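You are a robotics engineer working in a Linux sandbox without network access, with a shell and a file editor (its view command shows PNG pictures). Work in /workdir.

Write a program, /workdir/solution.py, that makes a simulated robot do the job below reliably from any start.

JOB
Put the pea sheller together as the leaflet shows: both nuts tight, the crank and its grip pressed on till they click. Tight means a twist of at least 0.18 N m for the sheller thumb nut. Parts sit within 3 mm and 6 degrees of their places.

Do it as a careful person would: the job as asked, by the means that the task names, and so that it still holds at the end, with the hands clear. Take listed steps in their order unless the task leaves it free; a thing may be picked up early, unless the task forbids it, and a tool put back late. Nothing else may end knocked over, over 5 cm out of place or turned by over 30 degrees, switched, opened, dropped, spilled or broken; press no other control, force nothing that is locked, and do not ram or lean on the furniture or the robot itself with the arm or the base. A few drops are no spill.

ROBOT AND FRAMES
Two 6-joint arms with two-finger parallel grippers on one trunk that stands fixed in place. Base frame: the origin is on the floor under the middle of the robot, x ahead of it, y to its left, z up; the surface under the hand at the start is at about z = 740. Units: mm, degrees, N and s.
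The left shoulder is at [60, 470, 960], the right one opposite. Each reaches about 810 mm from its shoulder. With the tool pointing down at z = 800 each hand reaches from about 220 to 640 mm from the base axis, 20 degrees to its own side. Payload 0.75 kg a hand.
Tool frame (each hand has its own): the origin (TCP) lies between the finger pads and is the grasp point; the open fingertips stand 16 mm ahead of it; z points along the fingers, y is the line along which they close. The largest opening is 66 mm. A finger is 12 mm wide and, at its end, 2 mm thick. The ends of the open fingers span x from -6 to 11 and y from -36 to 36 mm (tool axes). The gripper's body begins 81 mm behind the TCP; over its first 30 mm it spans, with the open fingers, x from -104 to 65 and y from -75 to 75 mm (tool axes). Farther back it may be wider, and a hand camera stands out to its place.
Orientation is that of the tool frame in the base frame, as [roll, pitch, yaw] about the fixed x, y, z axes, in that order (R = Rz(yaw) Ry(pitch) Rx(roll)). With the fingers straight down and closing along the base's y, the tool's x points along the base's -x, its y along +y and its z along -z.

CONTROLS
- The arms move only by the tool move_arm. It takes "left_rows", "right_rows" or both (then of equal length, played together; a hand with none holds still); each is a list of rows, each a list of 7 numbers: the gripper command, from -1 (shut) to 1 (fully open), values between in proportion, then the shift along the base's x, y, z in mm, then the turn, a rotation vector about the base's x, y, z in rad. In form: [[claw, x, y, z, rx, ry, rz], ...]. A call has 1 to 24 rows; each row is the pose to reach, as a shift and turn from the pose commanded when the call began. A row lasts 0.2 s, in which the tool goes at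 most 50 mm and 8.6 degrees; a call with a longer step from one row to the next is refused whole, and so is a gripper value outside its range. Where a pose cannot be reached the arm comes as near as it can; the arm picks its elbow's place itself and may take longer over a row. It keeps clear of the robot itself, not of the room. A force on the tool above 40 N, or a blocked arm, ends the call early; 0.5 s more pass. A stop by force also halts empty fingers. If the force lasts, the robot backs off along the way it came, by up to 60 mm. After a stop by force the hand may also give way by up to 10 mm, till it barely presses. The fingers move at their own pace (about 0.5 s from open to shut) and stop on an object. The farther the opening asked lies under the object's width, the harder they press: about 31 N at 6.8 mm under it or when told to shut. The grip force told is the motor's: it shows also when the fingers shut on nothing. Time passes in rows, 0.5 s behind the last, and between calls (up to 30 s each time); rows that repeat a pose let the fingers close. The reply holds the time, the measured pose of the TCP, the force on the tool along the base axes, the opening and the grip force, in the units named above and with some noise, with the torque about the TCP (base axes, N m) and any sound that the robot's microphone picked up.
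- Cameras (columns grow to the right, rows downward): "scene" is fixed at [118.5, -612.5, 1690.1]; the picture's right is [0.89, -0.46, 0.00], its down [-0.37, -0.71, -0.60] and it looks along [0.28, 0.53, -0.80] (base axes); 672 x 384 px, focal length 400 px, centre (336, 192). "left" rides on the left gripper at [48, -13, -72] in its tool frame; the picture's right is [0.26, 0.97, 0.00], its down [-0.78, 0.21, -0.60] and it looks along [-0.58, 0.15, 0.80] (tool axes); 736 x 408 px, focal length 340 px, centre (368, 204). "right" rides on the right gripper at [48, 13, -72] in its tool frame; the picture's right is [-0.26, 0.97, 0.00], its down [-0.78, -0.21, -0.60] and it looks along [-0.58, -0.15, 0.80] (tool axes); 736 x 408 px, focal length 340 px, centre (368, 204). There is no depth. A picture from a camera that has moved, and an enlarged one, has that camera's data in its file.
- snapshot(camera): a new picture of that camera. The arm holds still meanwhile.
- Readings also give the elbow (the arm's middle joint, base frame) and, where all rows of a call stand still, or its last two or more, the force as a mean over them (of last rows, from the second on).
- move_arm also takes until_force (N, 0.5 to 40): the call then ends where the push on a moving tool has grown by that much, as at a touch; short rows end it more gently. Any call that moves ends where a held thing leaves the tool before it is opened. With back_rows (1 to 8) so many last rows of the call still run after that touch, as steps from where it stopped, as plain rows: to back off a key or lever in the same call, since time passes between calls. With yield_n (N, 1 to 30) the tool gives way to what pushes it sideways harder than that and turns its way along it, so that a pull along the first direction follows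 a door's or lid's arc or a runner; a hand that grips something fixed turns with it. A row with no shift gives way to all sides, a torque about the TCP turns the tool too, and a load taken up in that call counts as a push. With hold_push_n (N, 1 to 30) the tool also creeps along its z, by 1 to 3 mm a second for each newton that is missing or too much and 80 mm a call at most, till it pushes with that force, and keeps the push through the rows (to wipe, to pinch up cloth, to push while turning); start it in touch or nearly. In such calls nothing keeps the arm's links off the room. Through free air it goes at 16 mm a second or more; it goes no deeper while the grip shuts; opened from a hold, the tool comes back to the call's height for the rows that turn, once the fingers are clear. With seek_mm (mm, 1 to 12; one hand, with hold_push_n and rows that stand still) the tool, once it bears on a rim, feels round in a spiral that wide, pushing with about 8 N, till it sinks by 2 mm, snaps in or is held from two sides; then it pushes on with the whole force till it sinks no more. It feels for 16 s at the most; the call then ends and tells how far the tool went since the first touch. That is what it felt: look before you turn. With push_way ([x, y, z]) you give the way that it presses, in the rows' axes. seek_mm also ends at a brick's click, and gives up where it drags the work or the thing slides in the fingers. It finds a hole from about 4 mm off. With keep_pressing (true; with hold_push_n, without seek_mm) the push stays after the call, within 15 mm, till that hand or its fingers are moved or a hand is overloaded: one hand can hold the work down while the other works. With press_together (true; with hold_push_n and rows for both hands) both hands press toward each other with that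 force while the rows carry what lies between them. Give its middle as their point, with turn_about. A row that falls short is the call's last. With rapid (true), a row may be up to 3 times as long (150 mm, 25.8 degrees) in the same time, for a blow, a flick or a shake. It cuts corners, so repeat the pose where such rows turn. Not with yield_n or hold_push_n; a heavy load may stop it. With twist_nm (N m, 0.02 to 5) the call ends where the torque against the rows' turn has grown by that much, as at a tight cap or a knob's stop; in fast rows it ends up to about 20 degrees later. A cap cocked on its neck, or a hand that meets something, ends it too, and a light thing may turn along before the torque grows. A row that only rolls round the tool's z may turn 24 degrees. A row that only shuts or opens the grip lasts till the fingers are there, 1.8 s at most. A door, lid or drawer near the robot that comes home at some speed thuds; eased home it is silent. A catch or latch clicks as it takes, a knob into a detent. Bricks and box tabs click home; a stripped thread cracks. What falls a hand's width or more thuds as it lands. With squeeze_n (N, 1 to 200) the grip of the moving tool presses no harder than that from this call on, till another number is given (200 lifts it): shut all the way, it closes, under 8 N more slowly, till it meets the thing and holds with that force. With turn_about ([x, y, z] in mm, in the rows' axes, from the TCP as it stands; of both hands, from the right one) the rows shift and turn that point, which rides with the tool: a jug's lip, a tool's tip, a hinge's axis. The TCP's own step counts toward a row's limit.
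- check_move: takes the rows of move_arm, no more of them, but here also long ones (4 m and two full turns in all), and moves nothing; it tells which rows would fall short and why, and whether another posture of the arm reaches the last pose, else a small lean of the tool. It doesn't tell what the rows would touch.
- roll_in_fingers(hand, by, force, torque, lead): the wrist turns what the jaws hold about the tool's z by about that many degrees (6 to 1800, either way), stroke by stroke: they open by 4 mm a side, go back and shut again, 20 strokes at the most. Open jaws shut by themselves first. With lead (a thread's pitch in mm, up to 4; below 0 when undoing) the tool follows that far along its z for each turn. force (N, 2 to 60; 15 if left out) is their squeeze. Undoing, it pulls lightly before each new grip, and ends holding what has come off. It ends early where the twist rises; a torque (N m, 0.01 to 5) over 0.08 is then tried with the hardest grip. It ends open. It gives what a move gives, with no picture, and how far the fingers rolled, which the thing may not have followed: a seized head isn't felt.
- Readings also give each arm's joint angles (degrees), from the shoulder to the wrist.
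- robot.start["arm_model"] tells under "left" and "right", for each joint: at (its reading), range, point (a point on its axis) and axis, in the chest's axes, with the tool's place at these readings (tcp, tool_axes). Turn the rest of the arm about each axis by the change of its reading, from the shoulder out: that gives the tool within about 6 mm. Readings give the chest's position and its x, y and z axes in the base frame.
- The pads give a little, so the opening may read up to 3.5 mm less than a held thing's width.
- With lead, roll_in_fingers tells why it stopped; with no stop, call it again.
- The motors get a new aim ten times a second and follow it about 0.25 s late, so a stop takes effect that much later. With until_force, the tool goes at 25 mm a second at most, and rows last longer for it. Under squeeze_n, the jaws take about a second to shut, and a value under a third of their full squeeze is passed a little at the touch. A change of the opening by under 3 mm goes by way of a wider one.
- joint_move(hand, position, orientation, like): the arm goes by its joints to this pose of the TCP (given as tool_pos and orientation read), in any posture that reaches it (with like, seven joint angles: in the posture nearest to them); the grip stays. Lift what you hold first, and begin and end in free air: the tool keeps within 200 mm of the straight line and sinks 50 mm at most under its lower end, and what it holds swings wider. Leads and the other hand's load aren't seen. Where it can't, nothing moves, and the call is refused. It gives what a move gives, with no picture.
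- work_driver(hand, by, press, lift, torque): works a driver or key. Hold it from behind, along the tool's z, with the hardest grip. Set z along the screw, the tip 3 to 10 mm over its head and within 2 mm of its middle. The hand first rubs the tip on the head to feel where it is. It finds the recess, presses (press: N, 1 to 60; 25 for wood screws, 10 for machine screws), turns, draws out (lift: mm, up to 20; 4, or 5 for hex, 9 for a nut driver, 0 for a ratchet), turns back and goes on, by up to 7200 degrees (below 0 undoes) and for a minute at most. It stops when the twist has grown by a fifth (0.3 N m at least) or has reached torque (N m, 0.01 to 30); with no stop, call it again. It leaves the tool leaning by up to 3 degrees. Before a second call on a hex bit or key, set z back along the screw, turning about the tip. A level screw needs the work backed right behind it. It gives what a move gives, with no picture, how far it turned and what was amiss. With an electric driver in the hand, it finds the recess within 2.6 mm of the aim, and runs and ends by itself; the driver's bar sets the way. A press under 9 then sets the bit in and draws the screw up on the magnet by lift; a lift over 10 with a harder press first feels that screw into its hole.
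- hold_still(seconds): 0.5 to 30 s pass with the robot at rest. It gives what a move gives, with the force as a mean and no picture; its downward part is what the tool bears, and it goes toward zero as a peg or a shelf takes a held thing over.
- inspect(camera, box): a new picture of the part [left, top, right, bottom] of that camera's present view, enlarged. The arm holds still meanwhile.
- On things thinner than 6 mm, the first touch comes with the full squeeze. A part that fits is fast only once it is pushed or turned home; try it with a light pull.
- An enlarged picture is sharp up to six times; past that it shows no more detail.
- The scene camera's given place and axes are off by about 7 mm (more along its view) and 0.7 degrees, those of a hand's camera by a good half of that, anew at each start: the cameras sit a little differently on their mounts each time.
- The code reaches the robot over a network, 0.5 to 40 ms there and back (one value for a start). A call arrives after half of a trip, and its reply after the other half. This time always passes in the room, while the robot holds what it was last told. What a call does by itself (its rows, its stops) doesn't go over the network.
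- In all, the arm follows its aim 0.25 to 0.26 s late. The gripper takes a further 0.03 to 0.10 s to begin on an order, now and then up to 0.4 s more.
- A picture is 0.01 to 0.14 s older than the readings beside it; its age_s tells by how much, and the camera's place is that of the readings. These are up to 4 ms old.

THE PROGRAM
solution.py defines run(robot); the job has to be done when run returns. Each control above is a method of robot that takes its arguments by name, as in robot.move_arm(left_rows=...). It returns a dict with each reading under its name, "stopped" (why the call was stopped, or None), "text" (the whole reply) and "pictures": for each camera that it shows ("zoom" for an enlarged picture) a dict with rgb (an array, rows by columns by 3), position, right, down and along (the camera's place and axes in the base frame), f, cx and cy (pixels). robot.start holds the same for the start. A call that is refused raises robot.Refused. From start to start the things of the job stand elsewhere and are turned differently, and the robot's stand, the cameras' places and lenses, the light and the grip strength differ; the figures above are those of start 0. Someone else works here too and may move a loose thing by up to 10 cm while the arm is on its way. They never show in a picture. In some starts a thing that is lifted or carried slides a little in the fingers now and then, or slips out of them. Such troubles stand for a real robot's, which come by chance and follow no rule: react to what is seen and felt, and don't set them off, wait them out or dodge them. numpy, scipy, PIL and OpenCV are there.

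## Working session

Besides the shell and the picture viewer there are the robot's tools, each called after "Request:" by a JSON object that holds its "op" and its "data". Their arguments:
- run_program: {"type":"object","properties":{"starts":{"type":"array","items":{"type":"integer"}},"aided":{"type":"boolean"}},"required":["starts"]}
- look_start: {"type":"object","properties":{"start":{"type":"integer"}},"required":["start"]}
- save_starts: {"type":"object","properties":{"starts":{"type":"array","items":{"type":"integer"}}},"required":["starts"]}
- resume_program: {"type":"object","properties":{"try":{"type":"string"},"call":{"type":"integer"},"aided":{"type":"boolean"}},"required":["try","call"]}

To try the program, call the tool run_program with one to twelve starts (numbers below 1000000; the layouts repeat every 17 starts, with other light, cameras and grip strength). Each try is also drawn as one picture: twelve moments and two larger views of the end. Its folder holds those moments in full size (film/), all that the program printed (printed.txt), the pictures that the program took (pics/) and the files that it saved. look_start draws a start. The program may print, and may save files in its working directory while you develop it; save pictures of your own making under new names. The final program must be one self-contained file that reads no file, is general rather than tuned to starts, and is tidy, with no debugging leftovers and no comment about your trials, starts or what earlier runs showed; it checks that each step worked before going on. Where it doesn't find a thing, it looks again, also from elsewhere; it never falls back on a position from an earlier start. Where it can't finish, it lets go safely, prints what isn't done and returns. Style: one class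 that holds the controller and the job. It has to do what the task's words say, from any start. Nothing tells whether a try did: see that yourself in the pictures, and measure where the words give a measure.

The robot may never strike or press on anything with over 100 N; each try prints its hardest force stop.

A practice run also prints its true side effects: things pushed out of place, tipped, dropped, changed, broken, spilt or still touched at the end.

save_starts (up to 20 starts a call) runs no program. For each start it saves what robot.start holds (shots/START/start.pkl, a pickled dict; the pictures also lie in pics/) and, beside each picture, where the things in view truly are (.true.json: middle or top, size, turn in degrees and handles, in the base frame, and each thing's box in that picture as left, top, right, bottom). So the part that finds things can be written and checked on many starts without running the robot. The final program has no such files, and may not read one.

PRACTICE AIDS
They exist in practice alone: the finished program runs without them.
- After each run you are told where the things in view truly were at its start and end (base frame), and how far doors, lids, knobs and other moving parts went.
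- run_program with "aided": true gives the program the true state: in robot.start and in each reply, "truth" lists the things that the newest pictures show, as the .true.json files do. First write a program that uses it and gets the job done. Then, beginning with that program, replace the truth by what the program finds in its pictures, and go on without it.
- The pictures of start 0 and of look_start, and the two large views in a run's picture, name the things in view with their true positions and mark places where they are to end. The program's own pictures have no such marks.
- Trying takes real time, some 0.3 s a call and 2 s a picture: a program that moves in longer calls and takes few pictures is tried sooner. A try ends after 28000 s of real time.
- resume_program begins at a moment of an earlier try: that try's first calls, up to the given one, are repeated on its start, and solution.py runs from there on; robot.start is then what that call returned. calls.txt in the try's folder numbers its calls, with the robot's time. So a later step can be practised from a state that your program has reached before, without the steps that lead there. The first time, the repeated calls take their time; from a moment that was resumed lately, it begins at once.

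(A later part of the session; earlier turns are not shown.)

```bash
cd /workdir && cat src/e_arm.py src/f_plan.py
```

```text
# ---------------------------------------------------------------- the controller and the job

STANDOFF = 40.0
TIGHT, STROKE, NUT_OPENING = 0.22, 310.0, 40.0
Plan = collections.namedtuple("Plan", "arm grasp tool spot")


class Setback(Exception):
    """A step did not go as planned."""


class PeaSheller:
    """Moves the arms, keeps track of the things on the table, and does the job."""

    def __init__(self, robot):
        self.robot = robot
        self.arms = [Arm(name, robot.start) for name in ("left", "right")]
        self.frame = None
        self.things, self.haunts, self.mishaps = [], [], []
        self.top = np.array([(240, -650), (790, 750)])
        self.furniture = {"stand": (Shape(box((-300, 190), (-600, 600), (600, 850)), 100), pose()),
                          "wall": (Shape(box((-300, 1100), (0, 300), (600, 1600)), 100), pose((0, 570, 0))),
                          "unknown": (Shape(box((175, 1100), (-800, 800), (700, 800))
                                            + box((660, 1100), (-400, 600), (800, 1080)), 100), pose())}
        each_arm = np.r_[1, 0.5, 0.8, 2, 2, 3, np.radians([0.4, 0.4, 0.4]), 3, 3, 5, 2, 2, 1.5]
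        self.doubt = np.diag(np.r_[each_arm, each_arm, 0.001, 0.001, 0, 0, 0, 1] ** 2)
        self.steps = leaflet_steps()
        self.reply, self.snapped = robot.start, False

    # ------------------------------------------------------------ moving

    def call(self, control, **arguments):
        try:
            self.reply = getattr(self.robot, control)(**arguments)
        except self.robot.Refused as refusal:
            raise Setback("a move was refused: %s" % refusal)
        self.snapped |= "snap" in str(self.reply.get("heard"))
        for arm in self.arms:
            arm.read(self.reply)
        return self.reply

    def follow(self, arm, path, pace=1.0, free=True, **options):
        """Runs along joint positions; free tells that the hand is in free air all the way."""
        path, first = np.atleast_2d(path), arm.joints
        aims, ways = arm.aims(path)
        self.play({arm: aims}, pace, **options)
        if free and not arm.pressed:
            moved = arm.joints - first
            arm.learn_sag(np.where(np.abs(path - first).max(0) > 2, ways, np.sign(moved) * (np.abs(moved) > JERKINESS)))

    def play(self, paths, pace=1.0, **options):
        """Sends paths of joint aims, one for each arm named, as rows of even length."""
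        paths = {arm: np.vstack([arm.aim, aims]) for arm, aims in paths.items()}
        efforts = []
        for arm, aims in paths.items():
            if np.isnan(aims).any():
                raise Setback("the way leads out of the arm's reach")
            tools = arm.forward(aims)
            cosines = (np.einsum("nij,nij->n", tools[1:, :3, :3], tools[:-1, :3, :3]) - 1) / 2
            efforts += [np.linalg.norm(np.diff(tools[:, :3, 3], axis=0), axis=1) / 45,
                        np.degrees(np.arccos(np.clip(cosines, -1, 1))) / 7.8, np.abs(np.diff(aims, axis=0)).max(1) / 9]
        done = np.r_[0, np.cumsum(np.max(efforts, axis=0) / pace + 1e-9)]
        marks = np.linspace(0, done[-1], 1 + int(np.ceil(done[-1])))[1:]
        for chunk in np.array_split(marks, int(np.ceil(len(marks) / 24))):
            rows = {}
            for arm, aims in paths.items():
                steps = np.array([np.interp(chunk, done, column) for column in aims.T]).T
                origin, arm.aim = arm.forward(arm.aim), steps[-1]
                rows[arm.name + "_rows"] = [[arm.claw, *(tool[:3, 3] - origin[:3, 3]), *rotvec(tool[:3, :3] @ origin[:3, :3].T)]
                                            for tool in arm.forward(steps)]
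            if self.call("move_arm", **rows, **options)["stopped"] or "out of reach" in self.reply["text"]:
                for arm in paths:
                    arm.halted()
                raise Setback("the arm was stopped: %s" % (self.reply["stopped"] or "out of reach"))

    def relax(self, *arms):
        """Takes all push off the hands, so that they stay put when they let go."""
        self.play({arm: arm.told_joints + arm.lead(arm.told_joints, 0) for arm in arms}, 0.3)

    @staticmethod
    def between(start, end, step=8.0):
        """Poses on the straight way from one pose to another."""
        shift, twist = end[:3, 3] - start[:3, 3], rotvec(end[:3, :3] @ start[:3, :3].T)
        count = 1 + int(max(np.linalg.norm(shift) / step, np.degrees(np.linalg.norm(twist)) / 2.5))
        return [pose(start[:3, 3] + s * shift, rot(s * twist) @ start[:3, :3]) for s in np.linspace(0, 1, count + 1)[1:]]

    @staticmethod
    def sweep(*corners):
        """Joint positions on the way through the given ones."""
        return np.vstack([np.linspace(a, b, 2 + int(np.abs(b - a).max() / 2))[1:] for a, b in zip(corners, corners[1:])])

    def straight(self, arm, tool, pace=1.0, free=True, **options):
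        tools = self.between(arm.tool, tool)
        path = arm.trace(tools, arm.joints)
        if len(path) < max(len(tools) - 1, 1):
            raise Setback("the arm can't follow a straight way")
        self.follow(arm, path, pace, free, **options)

    def roll(self, arm, degrees, step=23.0, sink=0.0, **options):
        """Turns the hand about its own axis while it sinks along it; tells whether something stopped it."""
        command = arm.forward(arm.aim)
        motion = np.r_[sink * command[:3, 2], np.radians(degrees) * command[:3, 2]]
        rows = [[arm.claw, *(share * motion)] for share in np.linspace(0, 1, 1 + int(np.ceil(abs(degrees) / step)))[1:]]
        stopped = self.call("move_arm", **{arm.name + "_rows": rows}, **options)["stopped"]
        arm.aim = arm.inverse(command @ pose((0, 0, sink), turn(Z, degrees)))
        if stopped:
            arm.halted()
        return bool(stopped)

    def fingers(self, arm, width, **options):
        claw = float(np.clip(2 * width / OPENING - 1, -1, 1))
        if claw != arm.claw:
            arm.claw = claw
            self.call("move_arm", **{arm.name + "_rows": [[claw, 0, 0, 0, 0, 0, 0]]}, **options)

    # ------------------------------------------------------------ looking

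    def look(self, arm, point=None, field=None):
        """A picture from a hand; with point and field, enlarged to show that many mm round the point."""
        if point is None:
            picture = self.robot.snapshot(camera=arm.name)["pictures"][arm.name]
        else:
            whole = View(self.robot.start["pictures"][arm.name], arm.tool @ arm.mount)
            half = whole.size / 2 * np.clip(field * whole.scale(point) / whole.size[1], 1 / 6, 1)
            middle = np.clip(whole.project(point), half, whole.size - half)
            corners = [int(round(v)) for v in (*(middle - half), *(middle + half))]
            picture = self.robot.inspect(camera=arm.name, box=corners)["pictures"]["zoom"]
        return self.view(arm, picture)

    def view(self, arm, picture):
        arm.match(shifted(arm.told_camera(picture), -arm.told_bias) @ inv(arm.told_mount))
        view = View(picture, arm.tool @ arm.mount, arm.wood)
        view.fingers = [(finger_shape(round(arm.width, 1)), arm.tool)]
        return view

    def learn(self, sensitivity, noise, belief, fit):
        """Kalman update of joint offsets, camera mounts and the frame's pose from one fit."""
        expected = sensitivity @ self.doubt @ sensitivity.T + noise
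        gain = self.doubt @ sensitivity.T @ np.linalg.inv(expected)
        change = gain @ offset(belief, fit.pose)
        self.doubt -= gain @ (expected - np.linalg.inv(fit.information + np.linalg.inv(expected))) @ gain.T
        self.doubt = (self.doubt + self.doubt.T) / 2
        for arm in self.arms:
            joints, mount, shoulder = np.split(change[arm.errors], (6, 12))
            arm.offsets, arm.mount, arm.shoulder = arm.offsets + joints, nudge(arm.mount, mount), arm.shoulder + shoulder
        if self.frame is not None:
            self.frame = nudge(self.frame, change[30:])

    def calibrate_mount(self, arm, view):
        """Finds where the camera really sits on the hand, from the fingers in its picture."""
        shape, tool = view.fingers[0]
        sensitivity = np.zeros((6, 36))
        sensitivity[:, arm.errors][:, 6:12] = -adjoint(arm.mount)
        noise = spread(0.2, 0.25)
        covariance = sensitivity @ self.doubt @ sensitivity.T + noise
        guesses = [view.slide(shape, shifted(tool, depth * view.camera[:3, 2]), 10, fingers=False)[0]
                   for depth in range(-15, 16, 3)]
        fits = [view.fit(shape, guess, covariance, prior=tool, reach=3, rounds=12, fingers=False) for guess in guesses]
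        best = max(fits, key=lambda fit: fit.score)
        if best.score > 0.3:
            self.learn(sensitivity, noise, tool, best)
        return best

    def sight_frame(self, arm, view, others=(), guess=None):
        """Fits the frame in a picture and learns from it; gives its pose as seen, or None if it isn't there."""
        from_camera = -adjoint(inv(self.frame) @ view.camera)
        sensitivity = np.zeros((6, 36))
        sensitivity[:, arm.errors] = from_camera @ np.c_[adjoint(inv(arm.mount)) @ arm.jacobian(arm.joints), np.eye(6),
                                                         np.r_[np.zeros((3, 3)), view.camera[:3, :3].T]]
        sensitivity[:, 30:] = np.eye(6)
        noise = from_camera @ spread(0.1, 0.3) @ from_camera.T
        covariance = sensitivity @ self.doubt @ sensitivity.T + noise
        reach = 3 * np.sqrt(np.trace(covariance[3:, 3:])) if guess is None else 0
        if guess is None:
            guess = self.frame if reach < 3 else view.slide(FRAME.shape, self.frame, reach, others)[0]
        fit = view.fit(FRAME.shape, guess, covariance, others, self.frame, *((2.5, 9) if reach < 8 else (9, 18)))
        if fit.score < (0.32 if len(others) > 3 else 0.4):
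            return None
        self.learn(sensitivity, noise, self.frame, fit)
        return arm.tool @ arm.mount @ inv(view.camera) @ fit.pose

    def check_frame(self, arm):
        """The frame's pose as a hand's camera sees it from where it is."""
        self.doubt_frame(0.2, 0.5)
        view, others = self.look(arm), self.bodies([FRAME])
        seen = self.sight_frame(arm, view, others + ([] if arm.load is None else [(arm.load.shape, arm.tool @ arm.hold)]))
        if seen is None:
            raise Setback("the frame isn't where it was")
        return seen

    def doubt_frame(self, degrees, mm):
        """The frame may have slid on the table."""
        self.doubt[32:35, 32:35] += np.diag([np.radians(degrees), mm, mm]) ** 2

    def viewpoint(self, arm, point, direction, distance, roll, pixel=(368, 130)):
        """The tool pose from which the camera sees a point along a direction, at that pixel."""
        ray = unit(np.r_[(np.array(pixel) - (368, 204)) / 340, 1])
        level = turn(Z, roll) @ np.diag([-1., 1, -1]) @ arm.mount[:3, :3]
        return pose(point - unit(direction) * distance, swing(level @ ray, direction) @ level) @ inv(arm.mount)

    def settle(self, arm, tool, spot=(0, 0, 10), way=Z, across=0.6, along=1.5, degrees=1.0, tries=6):
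        """Corrects in free air till a spot of the hand is where that tool pose puts it.

        Each try moves only those joints that gain more than their jerks are likely to cost."""
        lengthwise = np.outer(way, way)
        weights = np.zeros((6, 6))
        weights[:3, :3] = np.degrees(1) / degrees * np.eye(3)
        weights[3:, 3:] = (lengthwise / along + (np.eye(3) - lengthwise) / across) @ tool[:3, :3]
        weights = weights @ adjoint(pose(-np.asarray(spot, float)))
        for attempt in range(tries + 1):
            gap = weights @ offset(arm.tool, tool)
            miss = max(np.linalg.norm(gap[:3]), np.linalg.norm(gap[3:]))
            if miss < 1 + 0.05 * attempt or attempt == tries or attempt > 0 and arm.pressed:
                return miss < 2.6
            effect, best = weights @ arm.jacobian(arm.joints), (np.inf, None)
            for chosen in list(itertools.product((0, 1), repeat=6))[1:]:
                some = effect * chosen
                step = np.linalg.solve(some.T @ some + 0.05 * np.eye(6), some.T @ gap)
                cost = np.sum((some @ step - gap) ** 2) + 0.5 * np.sum((some * JERKINESS) ** 2)
                best = min(best, (cost, step), key=lambda pair: pair[0])
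            self.follow(arm, arm.joints + best[1], 0.3)

    # ------------------------------------------------------------ keeping clear

    @property
    def table(self):
        return 740.0 if self.frame is None else self.frame[2, 3]

    def bodies(self, without=()):
        """Shape and pose of everything that stands in the way."""
        carried = [arm.load for arm in self.arms]
        known = [(thing.shape, thing.pose if thing.seat is None else self.frame @ thing.seat.place)
                 for thing in self.things if thing not in without and thing not in carried]
        return known + ([] if self.frame is None or FRAME in without else [(FRAME.shape, self.frame)])

    def screens(self, thing):
        """What may hide a part."""
        return self.bodies([thing]) + [body for name, body in self.furniture.items() if name.endswith("rim")]

    @staticmethod
    def in_sight(eye, point, screens):
        return not any(shape.hides(apply(inv(place), eye), apply(inv(place), [point]), 2)[0] for shape, place in screens)

    @staticmethod
    def arm_balls(arm, joints, width):
        """Centres and radii of balls that cover an arm in each of several postures."""
        chain = arm.chain(joints)
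        balls = hand_balls(round(width, 1))
        tool, elbow, wrist = chain[-1], chain[1][:, None, :3, 3], chain[3][:, None, :3, 3]
        centres = balls[:, :3] @ np.swapaxes(tool[:, :3, :3], 1, 2) + tool[:, None, :3, 3]
        forearm = elbow + np.linspace(0, 0.85, 6)[:, None] * (wrist - elbow)
        return np.concatenate([centres, forearm], 1), np.r_[balls[:, 3], np.full(6, 45)]

    @staticmethod
    def room(centres, radii, bodies, enough=30.0):
        """The least distance from each set of balls to the bodies."""
        least = np.full(len(centres), float(enough))
        centres = centres.astype(np.float32)
        lows, highs = (centres - radii[:, None]).min(1), (centres + radii[:, None]).max(1)
        for shape, place in bodies:
            corners = apply(place, shape.corners)
            near = np.flatnonzero(((lows < corners.max(0) + enough) & (highs > corners.min(0) - enough)).all(1))
            local = (centres[near] - np.float32(place[:3, 3])) @ np.float32(place[:3, :3])
            outside = np.maximum(np.abs(local - np.float32(shape.centre)) - np.float32(shape.high - shape.centre), 0)
            outside = np.sqrt(np.einsum("nki,nki->nk", outside, outside))
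            rows, columns = np.nonzero(outside - radii < least[near, None])
            for part in np.array_split(np.arange(len(rows)), 1 + len(rows) // 5000) if len(rows) else ():
                r, c = rows[part], columns[part]
                depth = np.maximum(shape.distance(local[r, c]), np.where(outside[r, c] > 0, outside[r, c], -np.inf))
                np.minimum.at(least, near[r], depth - radii[c])
        return least

    def clearance(self, arm, joints, width=None, without=(), alone=False, enough=30.0):
        """How far an arm stays from everything in each posture; alone leaves out its load and the other arm."""
        joints = np.atleast_2d(joints)
        centres, radii = self.arm_balls(arm, joints, arm.width if width is None else width)
        if arm.load is not None and not alone:
            points = apply(arm.hold, arm.load.shape.points[::1 + len(arm.load.shape.points) // 200])
            tools = arm.forward(joints)
            centres = np.concatenate([centres, points @ np.swapaxes(tools[:, :3, :3], 1, 2) + tools[:, None, :3, 3]], 1)
            radii = np.r_[radii, np.zeros(len(points))]
        least = self.room(centres, radii, self.bodies(without) + list(self.furniture.values()), enough)
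        least = np.minimum(least, (centres[..., 2] - radii).min(1) - self.table)
        other = self.other(arm)
        return least if alone else np.minimum(least, self.apart(centres, radii, other, other.joints[None], other.width) - 15)

    def apart(self, centres, radii, arm, joints, width):
        """The least distance from each set of balls to an arm in one posture, or in one for each set."""
        theirs, their_radii = self.arm_balls(arm, joints, width)
        ours, some = ((r > 3) | (np.arange(len(r)) % 12 == 0) for r in (radii, their_radii))
        gaps = np.linalg.norm(centres[:, ours, None] - theirs[:, None, some], axis=3)
        return (gaps - radii[ours, None] - their_radii[some]).min((1, 2))

    def other(self, arm):
        return self.arms[arm is self.arms[0]]

    def nearest(self, place):
        return min(self.arms, key=lambda arm: np.linalg.norm((arm.tool - place)[:3, 3]))

    def rise(self, arm, joints, drift):
        """Joint positions that lift the tool with a drift to the side, drawn in toward the shoulder where need be."""
        tool = arm.forward(joints)
        ups, backs = np.arange(10, self.table + 360 - tool[2, 3], 10), np.arange(0, 200, 4)
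        tools = np.tile(tool, (len(ups), len(backs), 1, 1))
        tools[..., :3, 3] += np.outer(ups, Z + drift)[:, None] + np.outer(backs, unit((arm.shoulder - tool[:3, 3]) * (1, 1, 0)))
        path = [joints]
        for options in arm.inverse(tools):
            allowed = (arm.slack(options) > min(arm.slack(joints), 0) - 2) & (np.abs(options - path[-1]).max(1) < 12)
            path.append(options[allowed.argmax()] if allowed.any() else path[-1] - (0, 1.2, 0, 0, 0, 0))

    def route(self, arm, goal, wanted=18.0):
        """Joint positions on a clear way to a posture, lifting the hand as far as that needs, and their clearances."""
        ends = np.array([arm.joints, goal])
        if np.isnan(goal).any():
            raise Setback("the arm doesn't reach there")
        at_ends, random = self.clearance(arm, ends), np.random.default_rng(0)

        def first_clear(paths):
            best = (-np.inf, None, None)
            for path in paths:
                distances = np.linalg.norm(arm.forward(path)[:, None, :3, 3] - arm.forward(ends)[:, :3, 3], axis=2)
                clearances = self.clearance(arm, path, enough=wanted + 1)
                spare = (clearances - np.minimum((at_ends - 1.5 + 0.06 * distances).min(1), wanted)).min()
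                best = max(best, (spare, path, clearances), key=lambda entry: entry[0])
                if spare >= 0:
                    break
            return best

        def ways():
            yield self.sweep(*ends)
            drifts = [0 * X] + [turn(Z, a) @ X * slope for slope in (0.3, 0.8) for a in range(0, 360, 45)]
            rises = [first_clear(self.rise(arm, joints, drift) for drift in drifts)[1] for joints in ends]
            for k, height in enumerate([70, 120, 170, 220, 280, 350, *random.uniform(150, 350, 16)]):
                up, down = (rise[:1 + np.count_nonzero(arm.forward(rise[1:])[:, 2, 3] < self.table + height)] for rise in rises)
                middle = (up[-1] + down[-1]) / 2 + (k > 5) * random.normal((0, -10, 0, 0, 0, 0), (15, 15, 15, 20, 20, 20))
                yield np.vstack([up[1:], self.sweep(up[-1], np.clip(middle, LOWEST, HIGHEST), down[-1]), down[-2::-1]])

        _, path, clearances = first_clear(ways())
        if clearances.min() < min(4, at_ends.min() - 2.5):
            raise Setback("no clear way for the arm")
        return path, clearances

    def travel(self, arm, goal, pace=1.0):
        """Takes an arm to a posture, more slowly where it passes close to something."""
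        path, clearances = self.route(arm, goal)
        self.follow(arm, path, np.clip(minimum_filter1d(clearances, 5) / 18, 0.3, pace))

    def park(self, arm):
        """Takes an arm out of the way, over its own side of the table."""
        tool = pose((300, 430 * arm.side, self.table + 290), np.diag([-1., 1, -1]))
        if np.linalg.norm(arm.tool[:3, 3] - tool[:3, 3]) > 40:
            self.travel(arm, arm.inverse(tool))

    def lookout(self, arm, point, distance, slant=25.0, azimuth=None, screens=()):
        """A reachable, clear posture in which the camera sees a point from about that distance."""
        rays = [turn(Z, a) @ turn(Y, -s) @ -Z for s in (10, 25, 40, 55) for a in range(0, 360, 30)]
        options = [(ray, roll) for ray in rays for roll in range(0, 360, 30)]
        tools = np.array([self.viewpoint(arm, point, ray, distance, roll) for ray, roll in options])
        joints = arm.inverse(tools)
        costs = np.abs(joints - arm.joints) @ (0.3, 0.3, 0.2, 0.2, 0.2, 0.15) + 20 * (joints[:, 4] < 20)
        for k, (ray, _) in enumerate(options):
            wish = abs(angle(ray, -Z) - slant) if azimuth is None else angle(ray, turn(Z, azimuth) @ turn(Y, -slant) @ -Z)
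            costs[k] += 3 * wish
        order = [k for k in np.argsort(costs) if arm.slack(joints[k]) > 3]
        for k in order[:200]:
            eye = apply(tools[k], arm.mount[:3, 3])
            if self.in_sight(eye, point, screens) and self.clearance(arm, joints[k])[0] > 25:
                return joints[k]
        return None
```

```bash
cd /workdir && cat src/g_find.py
```

```text
    # ------------------------------------------------------------ telling how a part lies

    def ground(self, points, inset=0.0):
        """The height of the table, or of a board on it, under points."""
        boards = [place for name, (_, place) in self.furniture.items() if name.endswith("board")]
        return self.table + 9 * sum((np.abs(points - place[:3, 3])[..., :2] + inset < (160, 135)).all(-1) for place in boards)

    def guesses(self, kind, view, point, evidence, reach, leaning):
        """The poses near a point whose outlines suit the evidence best, lying flat or leaning."""
        small = kind.shape.radius < 45
        ups = kind.leanings(55 if small else 16, 18 if small else 15) if leaning and not kind.vague else kind.ups
        places = [pose(point - r @ kind.shape.centre, r) for r in kind.attitudes(ups, 15 if small else 10)]
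        result = []
        for score, place in view.match(kind.shape, places, evidence, reach) if places else ():
            centre = apply(place, kind.shape.centre)
            height = centre[2] - apply(place, kind.shape.corners)[:, 2].min()
            result.append((score, shifted(place, view.on_level(view.project(centre), self.table + 5 + height) - centre)))
        return result

    def judge(self, kind, view, place, evidence, others, reach=None):
        """Fits a pose to one picture; a pose that sinks into the ground counts for less."""
        loose = spread(8, 5 + 0.05 * kind.shape.radius)
        if kind.vague:
            upward = unit(place[2, :3] * (Z if abs(place[2, 2]) > 0.7 else X + Y))
            place = place @ pose(kind.shape.centre, swing(upward, place[2, :3])) @ pose(-kind.shape.centre)
            loose[:3, :3] *= np.outer(upward, upward) + 0.005 * np.eye(3)
        fit = view.fit(kind.shape, place, loose, others, reach=reach or 1.5 + 0.06 * kind.shape.radius, rounds=12)
        outline = max(view.match(kind.shape, [fit.pose], evidence, 0, 40)[0][0], 0)
        corners = apply(fit.pose, kind.shape.corners)
        tolerance = 2 + (0.01 + kind.shape.size_doubt) * (view.eye[2] - self.table)
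        outline /= 1 + max((self.ground(corners, 8) - corners[:, 2]).max() / tolerance - 1, 0) ** 2
        depth = np.r_[0, 0, 0, 0.02 * apply(inv(fit.pose), view.eye)]
        covariance = np.linalg.inv(np.linalg.inv(loose) + fit.information) + spread(0.3, 0.2) + np.outer(depth, depth)
        return Thing(kind, fit.pose, covariance, view, np.sqrt(fit.score * outline), (fit.score - 0.3) * fit.length * outline ** 2)

    def recognise(self, kinds, view, point, others=(), reach=None):
        """Ways in which a part of those kinds could lie near a point, the likeliest first."""
        evidence = {kind: view.evidence(kind.paints, others) for kind in kinds}
        found = []
        for leaning in (False, True)[:2 - all(kind.vague for kind in kinds)]:
            guesses = {kind: self.guesses(kind, view, point, evidence[kind], reach or 0.6 * kind.shape.radius, leaning)
                       for kind in kinds}
            least = max([0.4] + [0.82 * guessed[0][0] for guessed in guesses.values() if guessed])
            found += [self.judge(kind, view, place, evidence[kind], others)
                      for kind in kinds for score, place in guesses[kind][:12] if score > least]
            if not found:
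                return []
            best = max(found, key=lambda thing: thing.merit)
            kinds = [best.kind]
            if best.kind.shape.radius > 45 and best.merit > 0.7:
                break
        return sorted((thing for thing in found if thing.kind is best.kind), key=lambda thing: -thing.support)

    def examine(self, thing, view):
        """Looks for a part where it should lie, and weighs what is found against its last picture."""
        kind, others = thing.kind, self.bodies([thing])
        others += [body for body in self.screens(thing)[len(others):] if not view.unhidden(thing.corners, [body], False).all()]
        evidence, earlier = view.evidence(kind.paints, others), thing.view
        start = view.match(kind.shape, [thing.pose], evidence, 10, 40)[0][1]
        found = [self.judge(kind, view, start, evidence, others), *self.recognise([kind], view, thing.centre, others)[:4]]
        found = [new for new in found if new.merit > 0.5]
        if earlier is not None and found:
            evidence = earlier.evidence(kind.paints, others)
            for new in found:
                rays = unit([new.centre - view.eye, earlier.eye - thing.centre]).T
                along = np.linalg.solve(rays.T @ rays + 0.01 * np.eye(2), rays.T @ (thing.centre - new.centre))[0]
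                old = self.judge(kind, earlier, shifted(new.pose, np.clip(along, -15, 15) * rays[:, 0]), evidence, others)
                if old.merit > 0.5 and np.linalg.norm(old.centre - new.centre) < 20:
                    new.absorb(old.pose, old.covariance + spread(0.5, 1.2))
                    new.support, new.sightings = new.support + old.support, 2
        if found:
            vars(thing).update(vars(max(found, key=lambda new: new.support)))
            self.rest(thing)
        return bool(found)

    def rest(self, thing):
        """Uses the knowledge that a loose part lies on the table or on a board."""
        if "leaflet" not in self.furniture:
            return
        lowest = thing.corners[thing.corners[:, 2].argmin()]
        tilt = min(angle(thing.pose[:3, :3] @ twin[:3, :3] @ up, Z) for twin in thing.kind.twins for up in thing.kind.ups)
        level = min(self.ground(thing.centre), self.ground(lowest) if tilt > 2.5 else np.inf)
        gap = level - lowest[2] + 2 * (thing.kind in (GREEN_ROLLER, CREAM_ROLLER))
        upward = np.r_[0, 0, 0, thing.pose[2, :3]]
        variance = upward @ thing.covariance @ upward + 0.7 ** 2
        if gap ** 2 < 9 * variance:
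            gain = thing.covariance @ upward / variance
            thing.pose, thing.covariance = nudge(thing.pose, gain * gap), thing.covariance - variance * np.outer(gain, gain)

    def close_up(self, arm, thing):
        return self.look(arm, thing.centre, 1.6 * thing.shape.radius + 45)

    # ------------------------------------------------------------ surveying the table

    def missing(self):
        kinds = [thing.kind for thing in self.things]
        return [kind for kind in dict.fromkeys(KIT) if kinds.count(kind) < KIT.count(kind)]

    def scan(self, arm, view):
        """Looks closely at each patch of paint that no known thing explains, and at things seen only once."""
        for thing in [thing for thing in self.things if thing.sightings < 2 and thing.seat is None]:
            if (view.shows(thing.corners, self.bodies([thing])).mean() > 0.9 and view.scale(thing.centre) > 0.6
                    and (thing.view is None or angle(thing.view.eye - thing.centre, view.eye - thing.centre) > 15)
                    and not self.examine(thing, self.close_up(arm, thing))):
                self.things.remove(thing)
        known = len(self.things)
        for paint, point, extent in view.blobs(self.bodies(), self.table + 14):
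            kinds = [kind for kind in dict.fromkeys(KIT) if kind.paints[0] == paint and 0.7 < extent / kind.shape.radius < 3.2]
            if (kinds and view.scale(point) > 0.55 and (point[:2] > self.top[0] - 10).all() and (point[:2] < self.top[1]).all()
                    and view.unhidden(point[None] - 12 * unit(point - view.eye) - 14 * Z, self.bodies()[known:])[0]
                    and not any(thing.shape.distance(apply(inv(thing.pose), [point]))[0] < 8 for thing in self.things)):
                found = self.recognise(kinds, self.look(arm, point, 1.3 * extent + 50), point, self.bodies())
                if found and found[0].merit > 0.55:
                    self.things.append(found[0])
                    self.rest(found[0])

    def spot_frame(self, view):
        """The pose of the frame as one picture has it, searched for with no knowledge of it; or None."""
        evidence, fits = view.evidence(FRAME.paints, ()), [Fit(None)]
        for paint, point, extent in view.blobs((), self.table + 70, 0.2):
            for depth in (0.9, 0.95, 1, 1.05, 1.1) if paint == "blue" and extent > 120 else ():
                centre = view.eye + depth * (point - view.eye)
                places = [pose(centre - r @ FRAME.shape.centre, r) for r in FRAME.attitudes([Z], 5)]
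                for _, place in view.match(FRAME.shape, places, evidence, 70, 30)[:3]:
                    fits.append(view.fit(FRAME.shape, place, spread(5, 30), reach=12, rounds=21))
        best = max(fits, key=lambda fit: fit.score)
        if best.score < 0.36:
            return None
        return best.pose @ FRAME.twins[int(self.frame is not None and best.pose[:3, 0] @ self.frame[:3, 0] < 0)]

    def find_frame(self, arm):
        """Finds the frame where it was last seen or else afresh, trying several viewpoints."""
        last = [] if self.frame is None else [self.frame[:2, 3]]
        for x, y in last + [(470, 70), (420, 180), (420, -40), (560, 70), (350, 70)]:
            posture = self.lookout(arm, np.array([x, y, self.table]), 380, 25, -40 * arm.side)
            if posture is not None:
                self.travel(arm, posture)
                view, others = self.look(arm), self.bodies([FRAME])
                if last:
                    self.doubt_frame(1, 3)
                    if self.sight_frame(arm, view, others) is not None:
                        return
                seen = self.spot_frame(view)
                if seen is not None:
                    self.frame = pose((*seen[:2, 3], self.table), turn(Z, heading(seen[:3, 0])))
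                    self.doubt_frame(5, 30)
                    if self.sight_frame(arm, view, self.bodies([FRAME]), seen) is not None:
                        return
        raise Setback("the frame wasn't found")

    def study_frame(self, arm):
        """Calibrates an arm on the frame from several sides; tells how much better the studs fit than turned about."""
        shape, sightings, agreement = Shape(studs(), 1.0), 0, 0.0
        for azimuth, slant in ((-40, 30), (-100, 35), (30, 30), (170, 15), (-70, 20), (0, 20), (-140, 25), (-30, 45)):
            posture = self.lookout(arm, apply(self.frame, (0, 0, 60)), 290, slant, azimuth * arm.side)
            if posture is None or sightings == 4:
                continue
            self.travel(arm, posture)
            view = self.look(arm)
            if self.sight_frame(arm, view, guess=self.spot_frame(view) if sightings == 0 else None) is not None:
                sightings += 1
                if sightings > 2:
                    view = self.look(arm, apply(self.frame, (0, 0, 150)), 130)
                    scores = [view.fit(shape, self.frame @ twin, spread(0.3, 1)).score for twin in FRAME.twins]
                    agreement += scores[0] - scores[1]
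        if sightings < 3:
            raise Setback("the %s camera didn't see the frame well" % arm.name)
        return agreement

    def sweep_table(self, arm, cells, seen, times, azimuth=None, searching=False):
        """Looks over the cells on an arm's side till each has been seen that often; gives the pictures."""
        near = np.linalg.norm(cells[:, None] - cells, axis=2)
        ours = (cells[:, 1] - 40) * arm.side > 0
        views = []
        while True:
            gain = (near < 140) @ (np.maximum(times - seen, 0) ** 2 * ours) * (seen < times) * ours
            if gain.max() < (2 if searching else 5) or searching and not self.missing():
                return views
            target = gain.argmax()
            seen[near[target] < 45] += 1
            posture = self.lookout(arm, cells[target], 370, 20 if azimuth is None else 30, azimuth)
            if posture is not None:
                self.travel(arm, posture)
                views.append(self.look(arm))
                self.scan(arm, views[-1])
                if searching:
                    self.weed()
                seen += views[-1].shows(cells + 15 * Z, self.bodies()[-1:], 25) & (np.linalg.norm(cells - views[-1].eye, axis=1) < 560)

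    def cells(self):
        """Points all over the table, but for those under the frame and the leaflet."""
        xs, ys = (np.arange(low + 15, high, 35) for low, high in self.top.T)
        cells = np.array([(x, y, self.table) for x in xs for y in ys])
        for shape, place in [(FRAME.shape, self.frame), *([self.furniture["leaflet"]] if "leaflet" in self.furniture else [])]:
            cells = cells[shape.distance(apply(inv(place), cells + Z)) > 0]
        return cells

    def mosaic(self, views, xs, ys, height):
        """The colours on a level, put together from several pictures; NaN where none shows them."""
        points = np.stack([*np.meshgrid(xs, ys, indexing="ij"), np.full((len(xs), len(ys)), height)], -1)
        total = np.zeros(points.shape)
        for view in views:
            free = ~view.covered([(FRAME.shape, self.frame)], 3)
            layers = np.dstack([chroma(view.rgb) - view.wood, np.ones_like(free)]).astype(np.float32) * free[..., None]
            nearness = (300 / np.linalg.norm(points - view.eye, axis=2)) ** 8
            total += cv2.remap(layers, view.project(points).astype(np.float32), None, cv2.INTER_NEAREST) * nearness[..., None]
        return np.where(total[..., 2:] > 1e-5, total[..., :2] / (total[..., 2:] + 1e-12), np.nan)

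    @staticmethod
    def lay(values, length, width, yaw=0.0):
        """For each 2 mm cell, how much higher the values are inside than outside the near edge and
        the sides of a rectangle whose near edge is centred there."""
        half = int(max(length, width / 2) / 2) + 25
        grid = 2.0 * np.stack(np.mgrid[-half:half + 1, -half:half + 1], -1) @ turn(Z, yaw)[:2, :2]
        depth = np.minimum(grid[..., 0], width / 2 - np.abs(grid[..., 1]))
        template = np.clip(depth, -1, 1) * (np.abs(depth) < 16) * (grid[..., 0] < length)
        known = np.isfinite(values).astype(np.float32)
        inside, outside = (np.maximum(sign * template, 0).astype(np.float32) for sign in (1, -1))
        means = [cv2.filter2D(np.nan_to_num(values).astype(np.float32), -1, band, borderType=cv2.BORDER_CONSTANT)
                 / (cv2.filter2D(known, -1, band, borderType=cv2.BORDER_CONSTANT) + 0.1 * band.sum()) for band in (inside, outside)]
        return means[0] - means[1]

    @staticmethod
    def step(places, profile, low, high):
        """Where between low and high a profile rises most."""
        rise = np.convolve(profile, np.repeat([1.0, -1.0], 6), "same")
        return places[np.where((places > low) & (places < high), np.nan_to_num(rise), -9).argmax()] - 1

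    def map_furniture(self, views):
        """Finds the two boards, the table's edges and the leaflet; a wall runs along the left edge."""
        xs, ys = np.arange(150, 860, 2.0), np.arange(-850, 950, 2.0)
        u, v = self.mosaic(views, xs, ys, self.table + 9).transpose(2, 0, 1)
        pale = self.lay(np.where((np.abs(u) < 0.13) & (np.abs(v) < 0.13), -u, np.nan), 300, 270)
        sides = [np.where(np.outer((xs > 260) & (xs < 420), np.abs(ys - self.frame[1, 3] - 300 * arm.side) < 160), pale, -1)
                 for arm in self.arms]
        row = sum(side.max(1) for side in sides).argmax()
        boards = [np.array([xs[row] + 160, ys[side[row].argmax()], self.table]) for side in sides]
        for arm, board in zip(self.arms, boards):
            self.furniture[arm.name + " board"], self.furniture[arm.name + " rim"] = (BOARD, pose(board)), (BOARD_RIM, pose(board))
        middle = np.mean(boards, axis=0)
        u, v = self.mosaic(views, xs, ys, self.table).transpose(2, 0, 1)
        redness = np.ma.masked_invalid(np.clip(u, -0.2, 0.1))
        rows = redness[:, np.abs(ys - middle[1]) < 550].mean(1).filled(np.nan)
        columns = redness[np.abs(xs - middle[0]) < 160].mean(0).filled(np.nan)
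        near = self.step(xs, rows, middle[0] - 280, middle[0] - 175)
        right = self.step(ys, columns, boards[1][1] - 520, boards[1][1] - 200)
        left = self.step(ys, -columns, boards[0][1] + 200, boards[0][1] + 520)
        self.top = np.array([(near, right), (middle[0] + 300, left)])
        self.furniture["wall"] = (self.furniture["wall"][0], pose((0, left, 0)))
        allowed = np.outer(xs > middle[0] + 120, np.abs(ys - middle[1]) < 250)
        scores = {yaw: self.lay(-np.clip(v, -0.25, 0), 40, 422, yaw) * allowed for yaw in np.arange(-20, 21, 1.0)}
        yaw = max(scores, key=lambda yaw: scores[yaw].max())
        row, column = np.unravel_index(scores[yaw].argmax(), u.shape)
        self.furniture["leaflet"] = (LEAFLET, pose((xs[row], ys[column], self.table), turn(Z, yaw)))
        self.furniture["unknown"] = (Shape(box((middle[0] + 280, 1100), (-800, 800), (700, 810)), 100), pose())

    def weed(self):
        """Forgets what can't be a part: things off the table or in the leaflet, and the worst of too many."""
        shape, place = self.furniture["leaflet"]
        kept = []
        for thing in sorted(self.things, key=lambda thing: (thing.seat is None, -thing.merit - 0.2 * thing.sightings)):
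            if (thing.seat is not None or (thing.centre[:2] > self.top[0]).all() and (thing.centre[:2] < self.top[1]).all()
                    and shape.distance(apply(inv(place), [thing.centre]))[0] > 0
                    and [other.kind for other in kept].count(thing.kind) < KIT.count(thing.kind)):
                kept.append(thing)
        self.things = kept

    def search(self):
        """Looks where parts got lost and then over the table, from a new side each round, till none is missing."""
        haunts, self.haunts = self.haunts, []
        for azimuth, point in itertools.product((None, 60, -60), haunts):
            arm = self.arms[int(point[1] < 40)]
            if self.missing() or any(thing.sightings < 2 and np.linalg.norm(thing.centre - point) < 150
                                     for thing in self.things if thing.seat is None):
                self.park(self.other(arm))
                posture = self.lookout(arm, point, 340, 20 if azimuth is None else 30, azimuth)
                if posture is not None:
                    self.travel(arm, posture)
                    self.scan(arm, self.look(arm))
                    self.weed()
        cells = self.cells()
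        for azimuth in (None, 60, -60, 150):
            seen = np.zeros(len(cells))
            for arm in self.arms:
                if self.missing():
                    self.park(self.other(arm))
                    self.sweep_table(arm, cells, seen, 1, azimuth, searching=True)

    def survey(self):
        """Calibrates both arms and finds the frame, the furniture and the parts."""
        left, right = self.arms
        for arm in self.arms:
            self.calibrate_mount(arm, self.view(arm, self.robot.start["pictures"][arm.name]))
        self.park(right)
        self.find_frame(left)
        agreement = self.study_frame(left)
        self.park(left)
        if agreement + self.study_frame(right) < 0:
            about = np.eye(36)
            about[30:, 30:] = adjoint(FRAME.twins[1])
            self.frame, self.doubt = self.frame @ FRAME.twins[1], about @ self.doubt @ about.T
        cells = self.cells()
        middling = np.abs(cells[:, 1] - self.frame[1, 3])
        seen = 1.0 * (cells[:, 0] > 650) * (1 + (middling < 150)) + (middling > 520) + (cells[:, 0] < 280)
        views = self.sweep_table(right, cells, seen, 2)
        self.park(right)
        views += self.sweep_table(left, cells, seen, 2)
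        self.map_furniture(views)
        self.weed()
        for thing in self.things:
            self.rest(thing)
            if thing.kind in (GREEN_ROLLER, CREAM_ROLLER):
                self.furniture[thing.kind.name + " cradles"] = (CRADLES, pose(thing.pose[:3, 3], turn(Z, heading(thing.pose[:3, 2]) + 90)))
        self.search()
```

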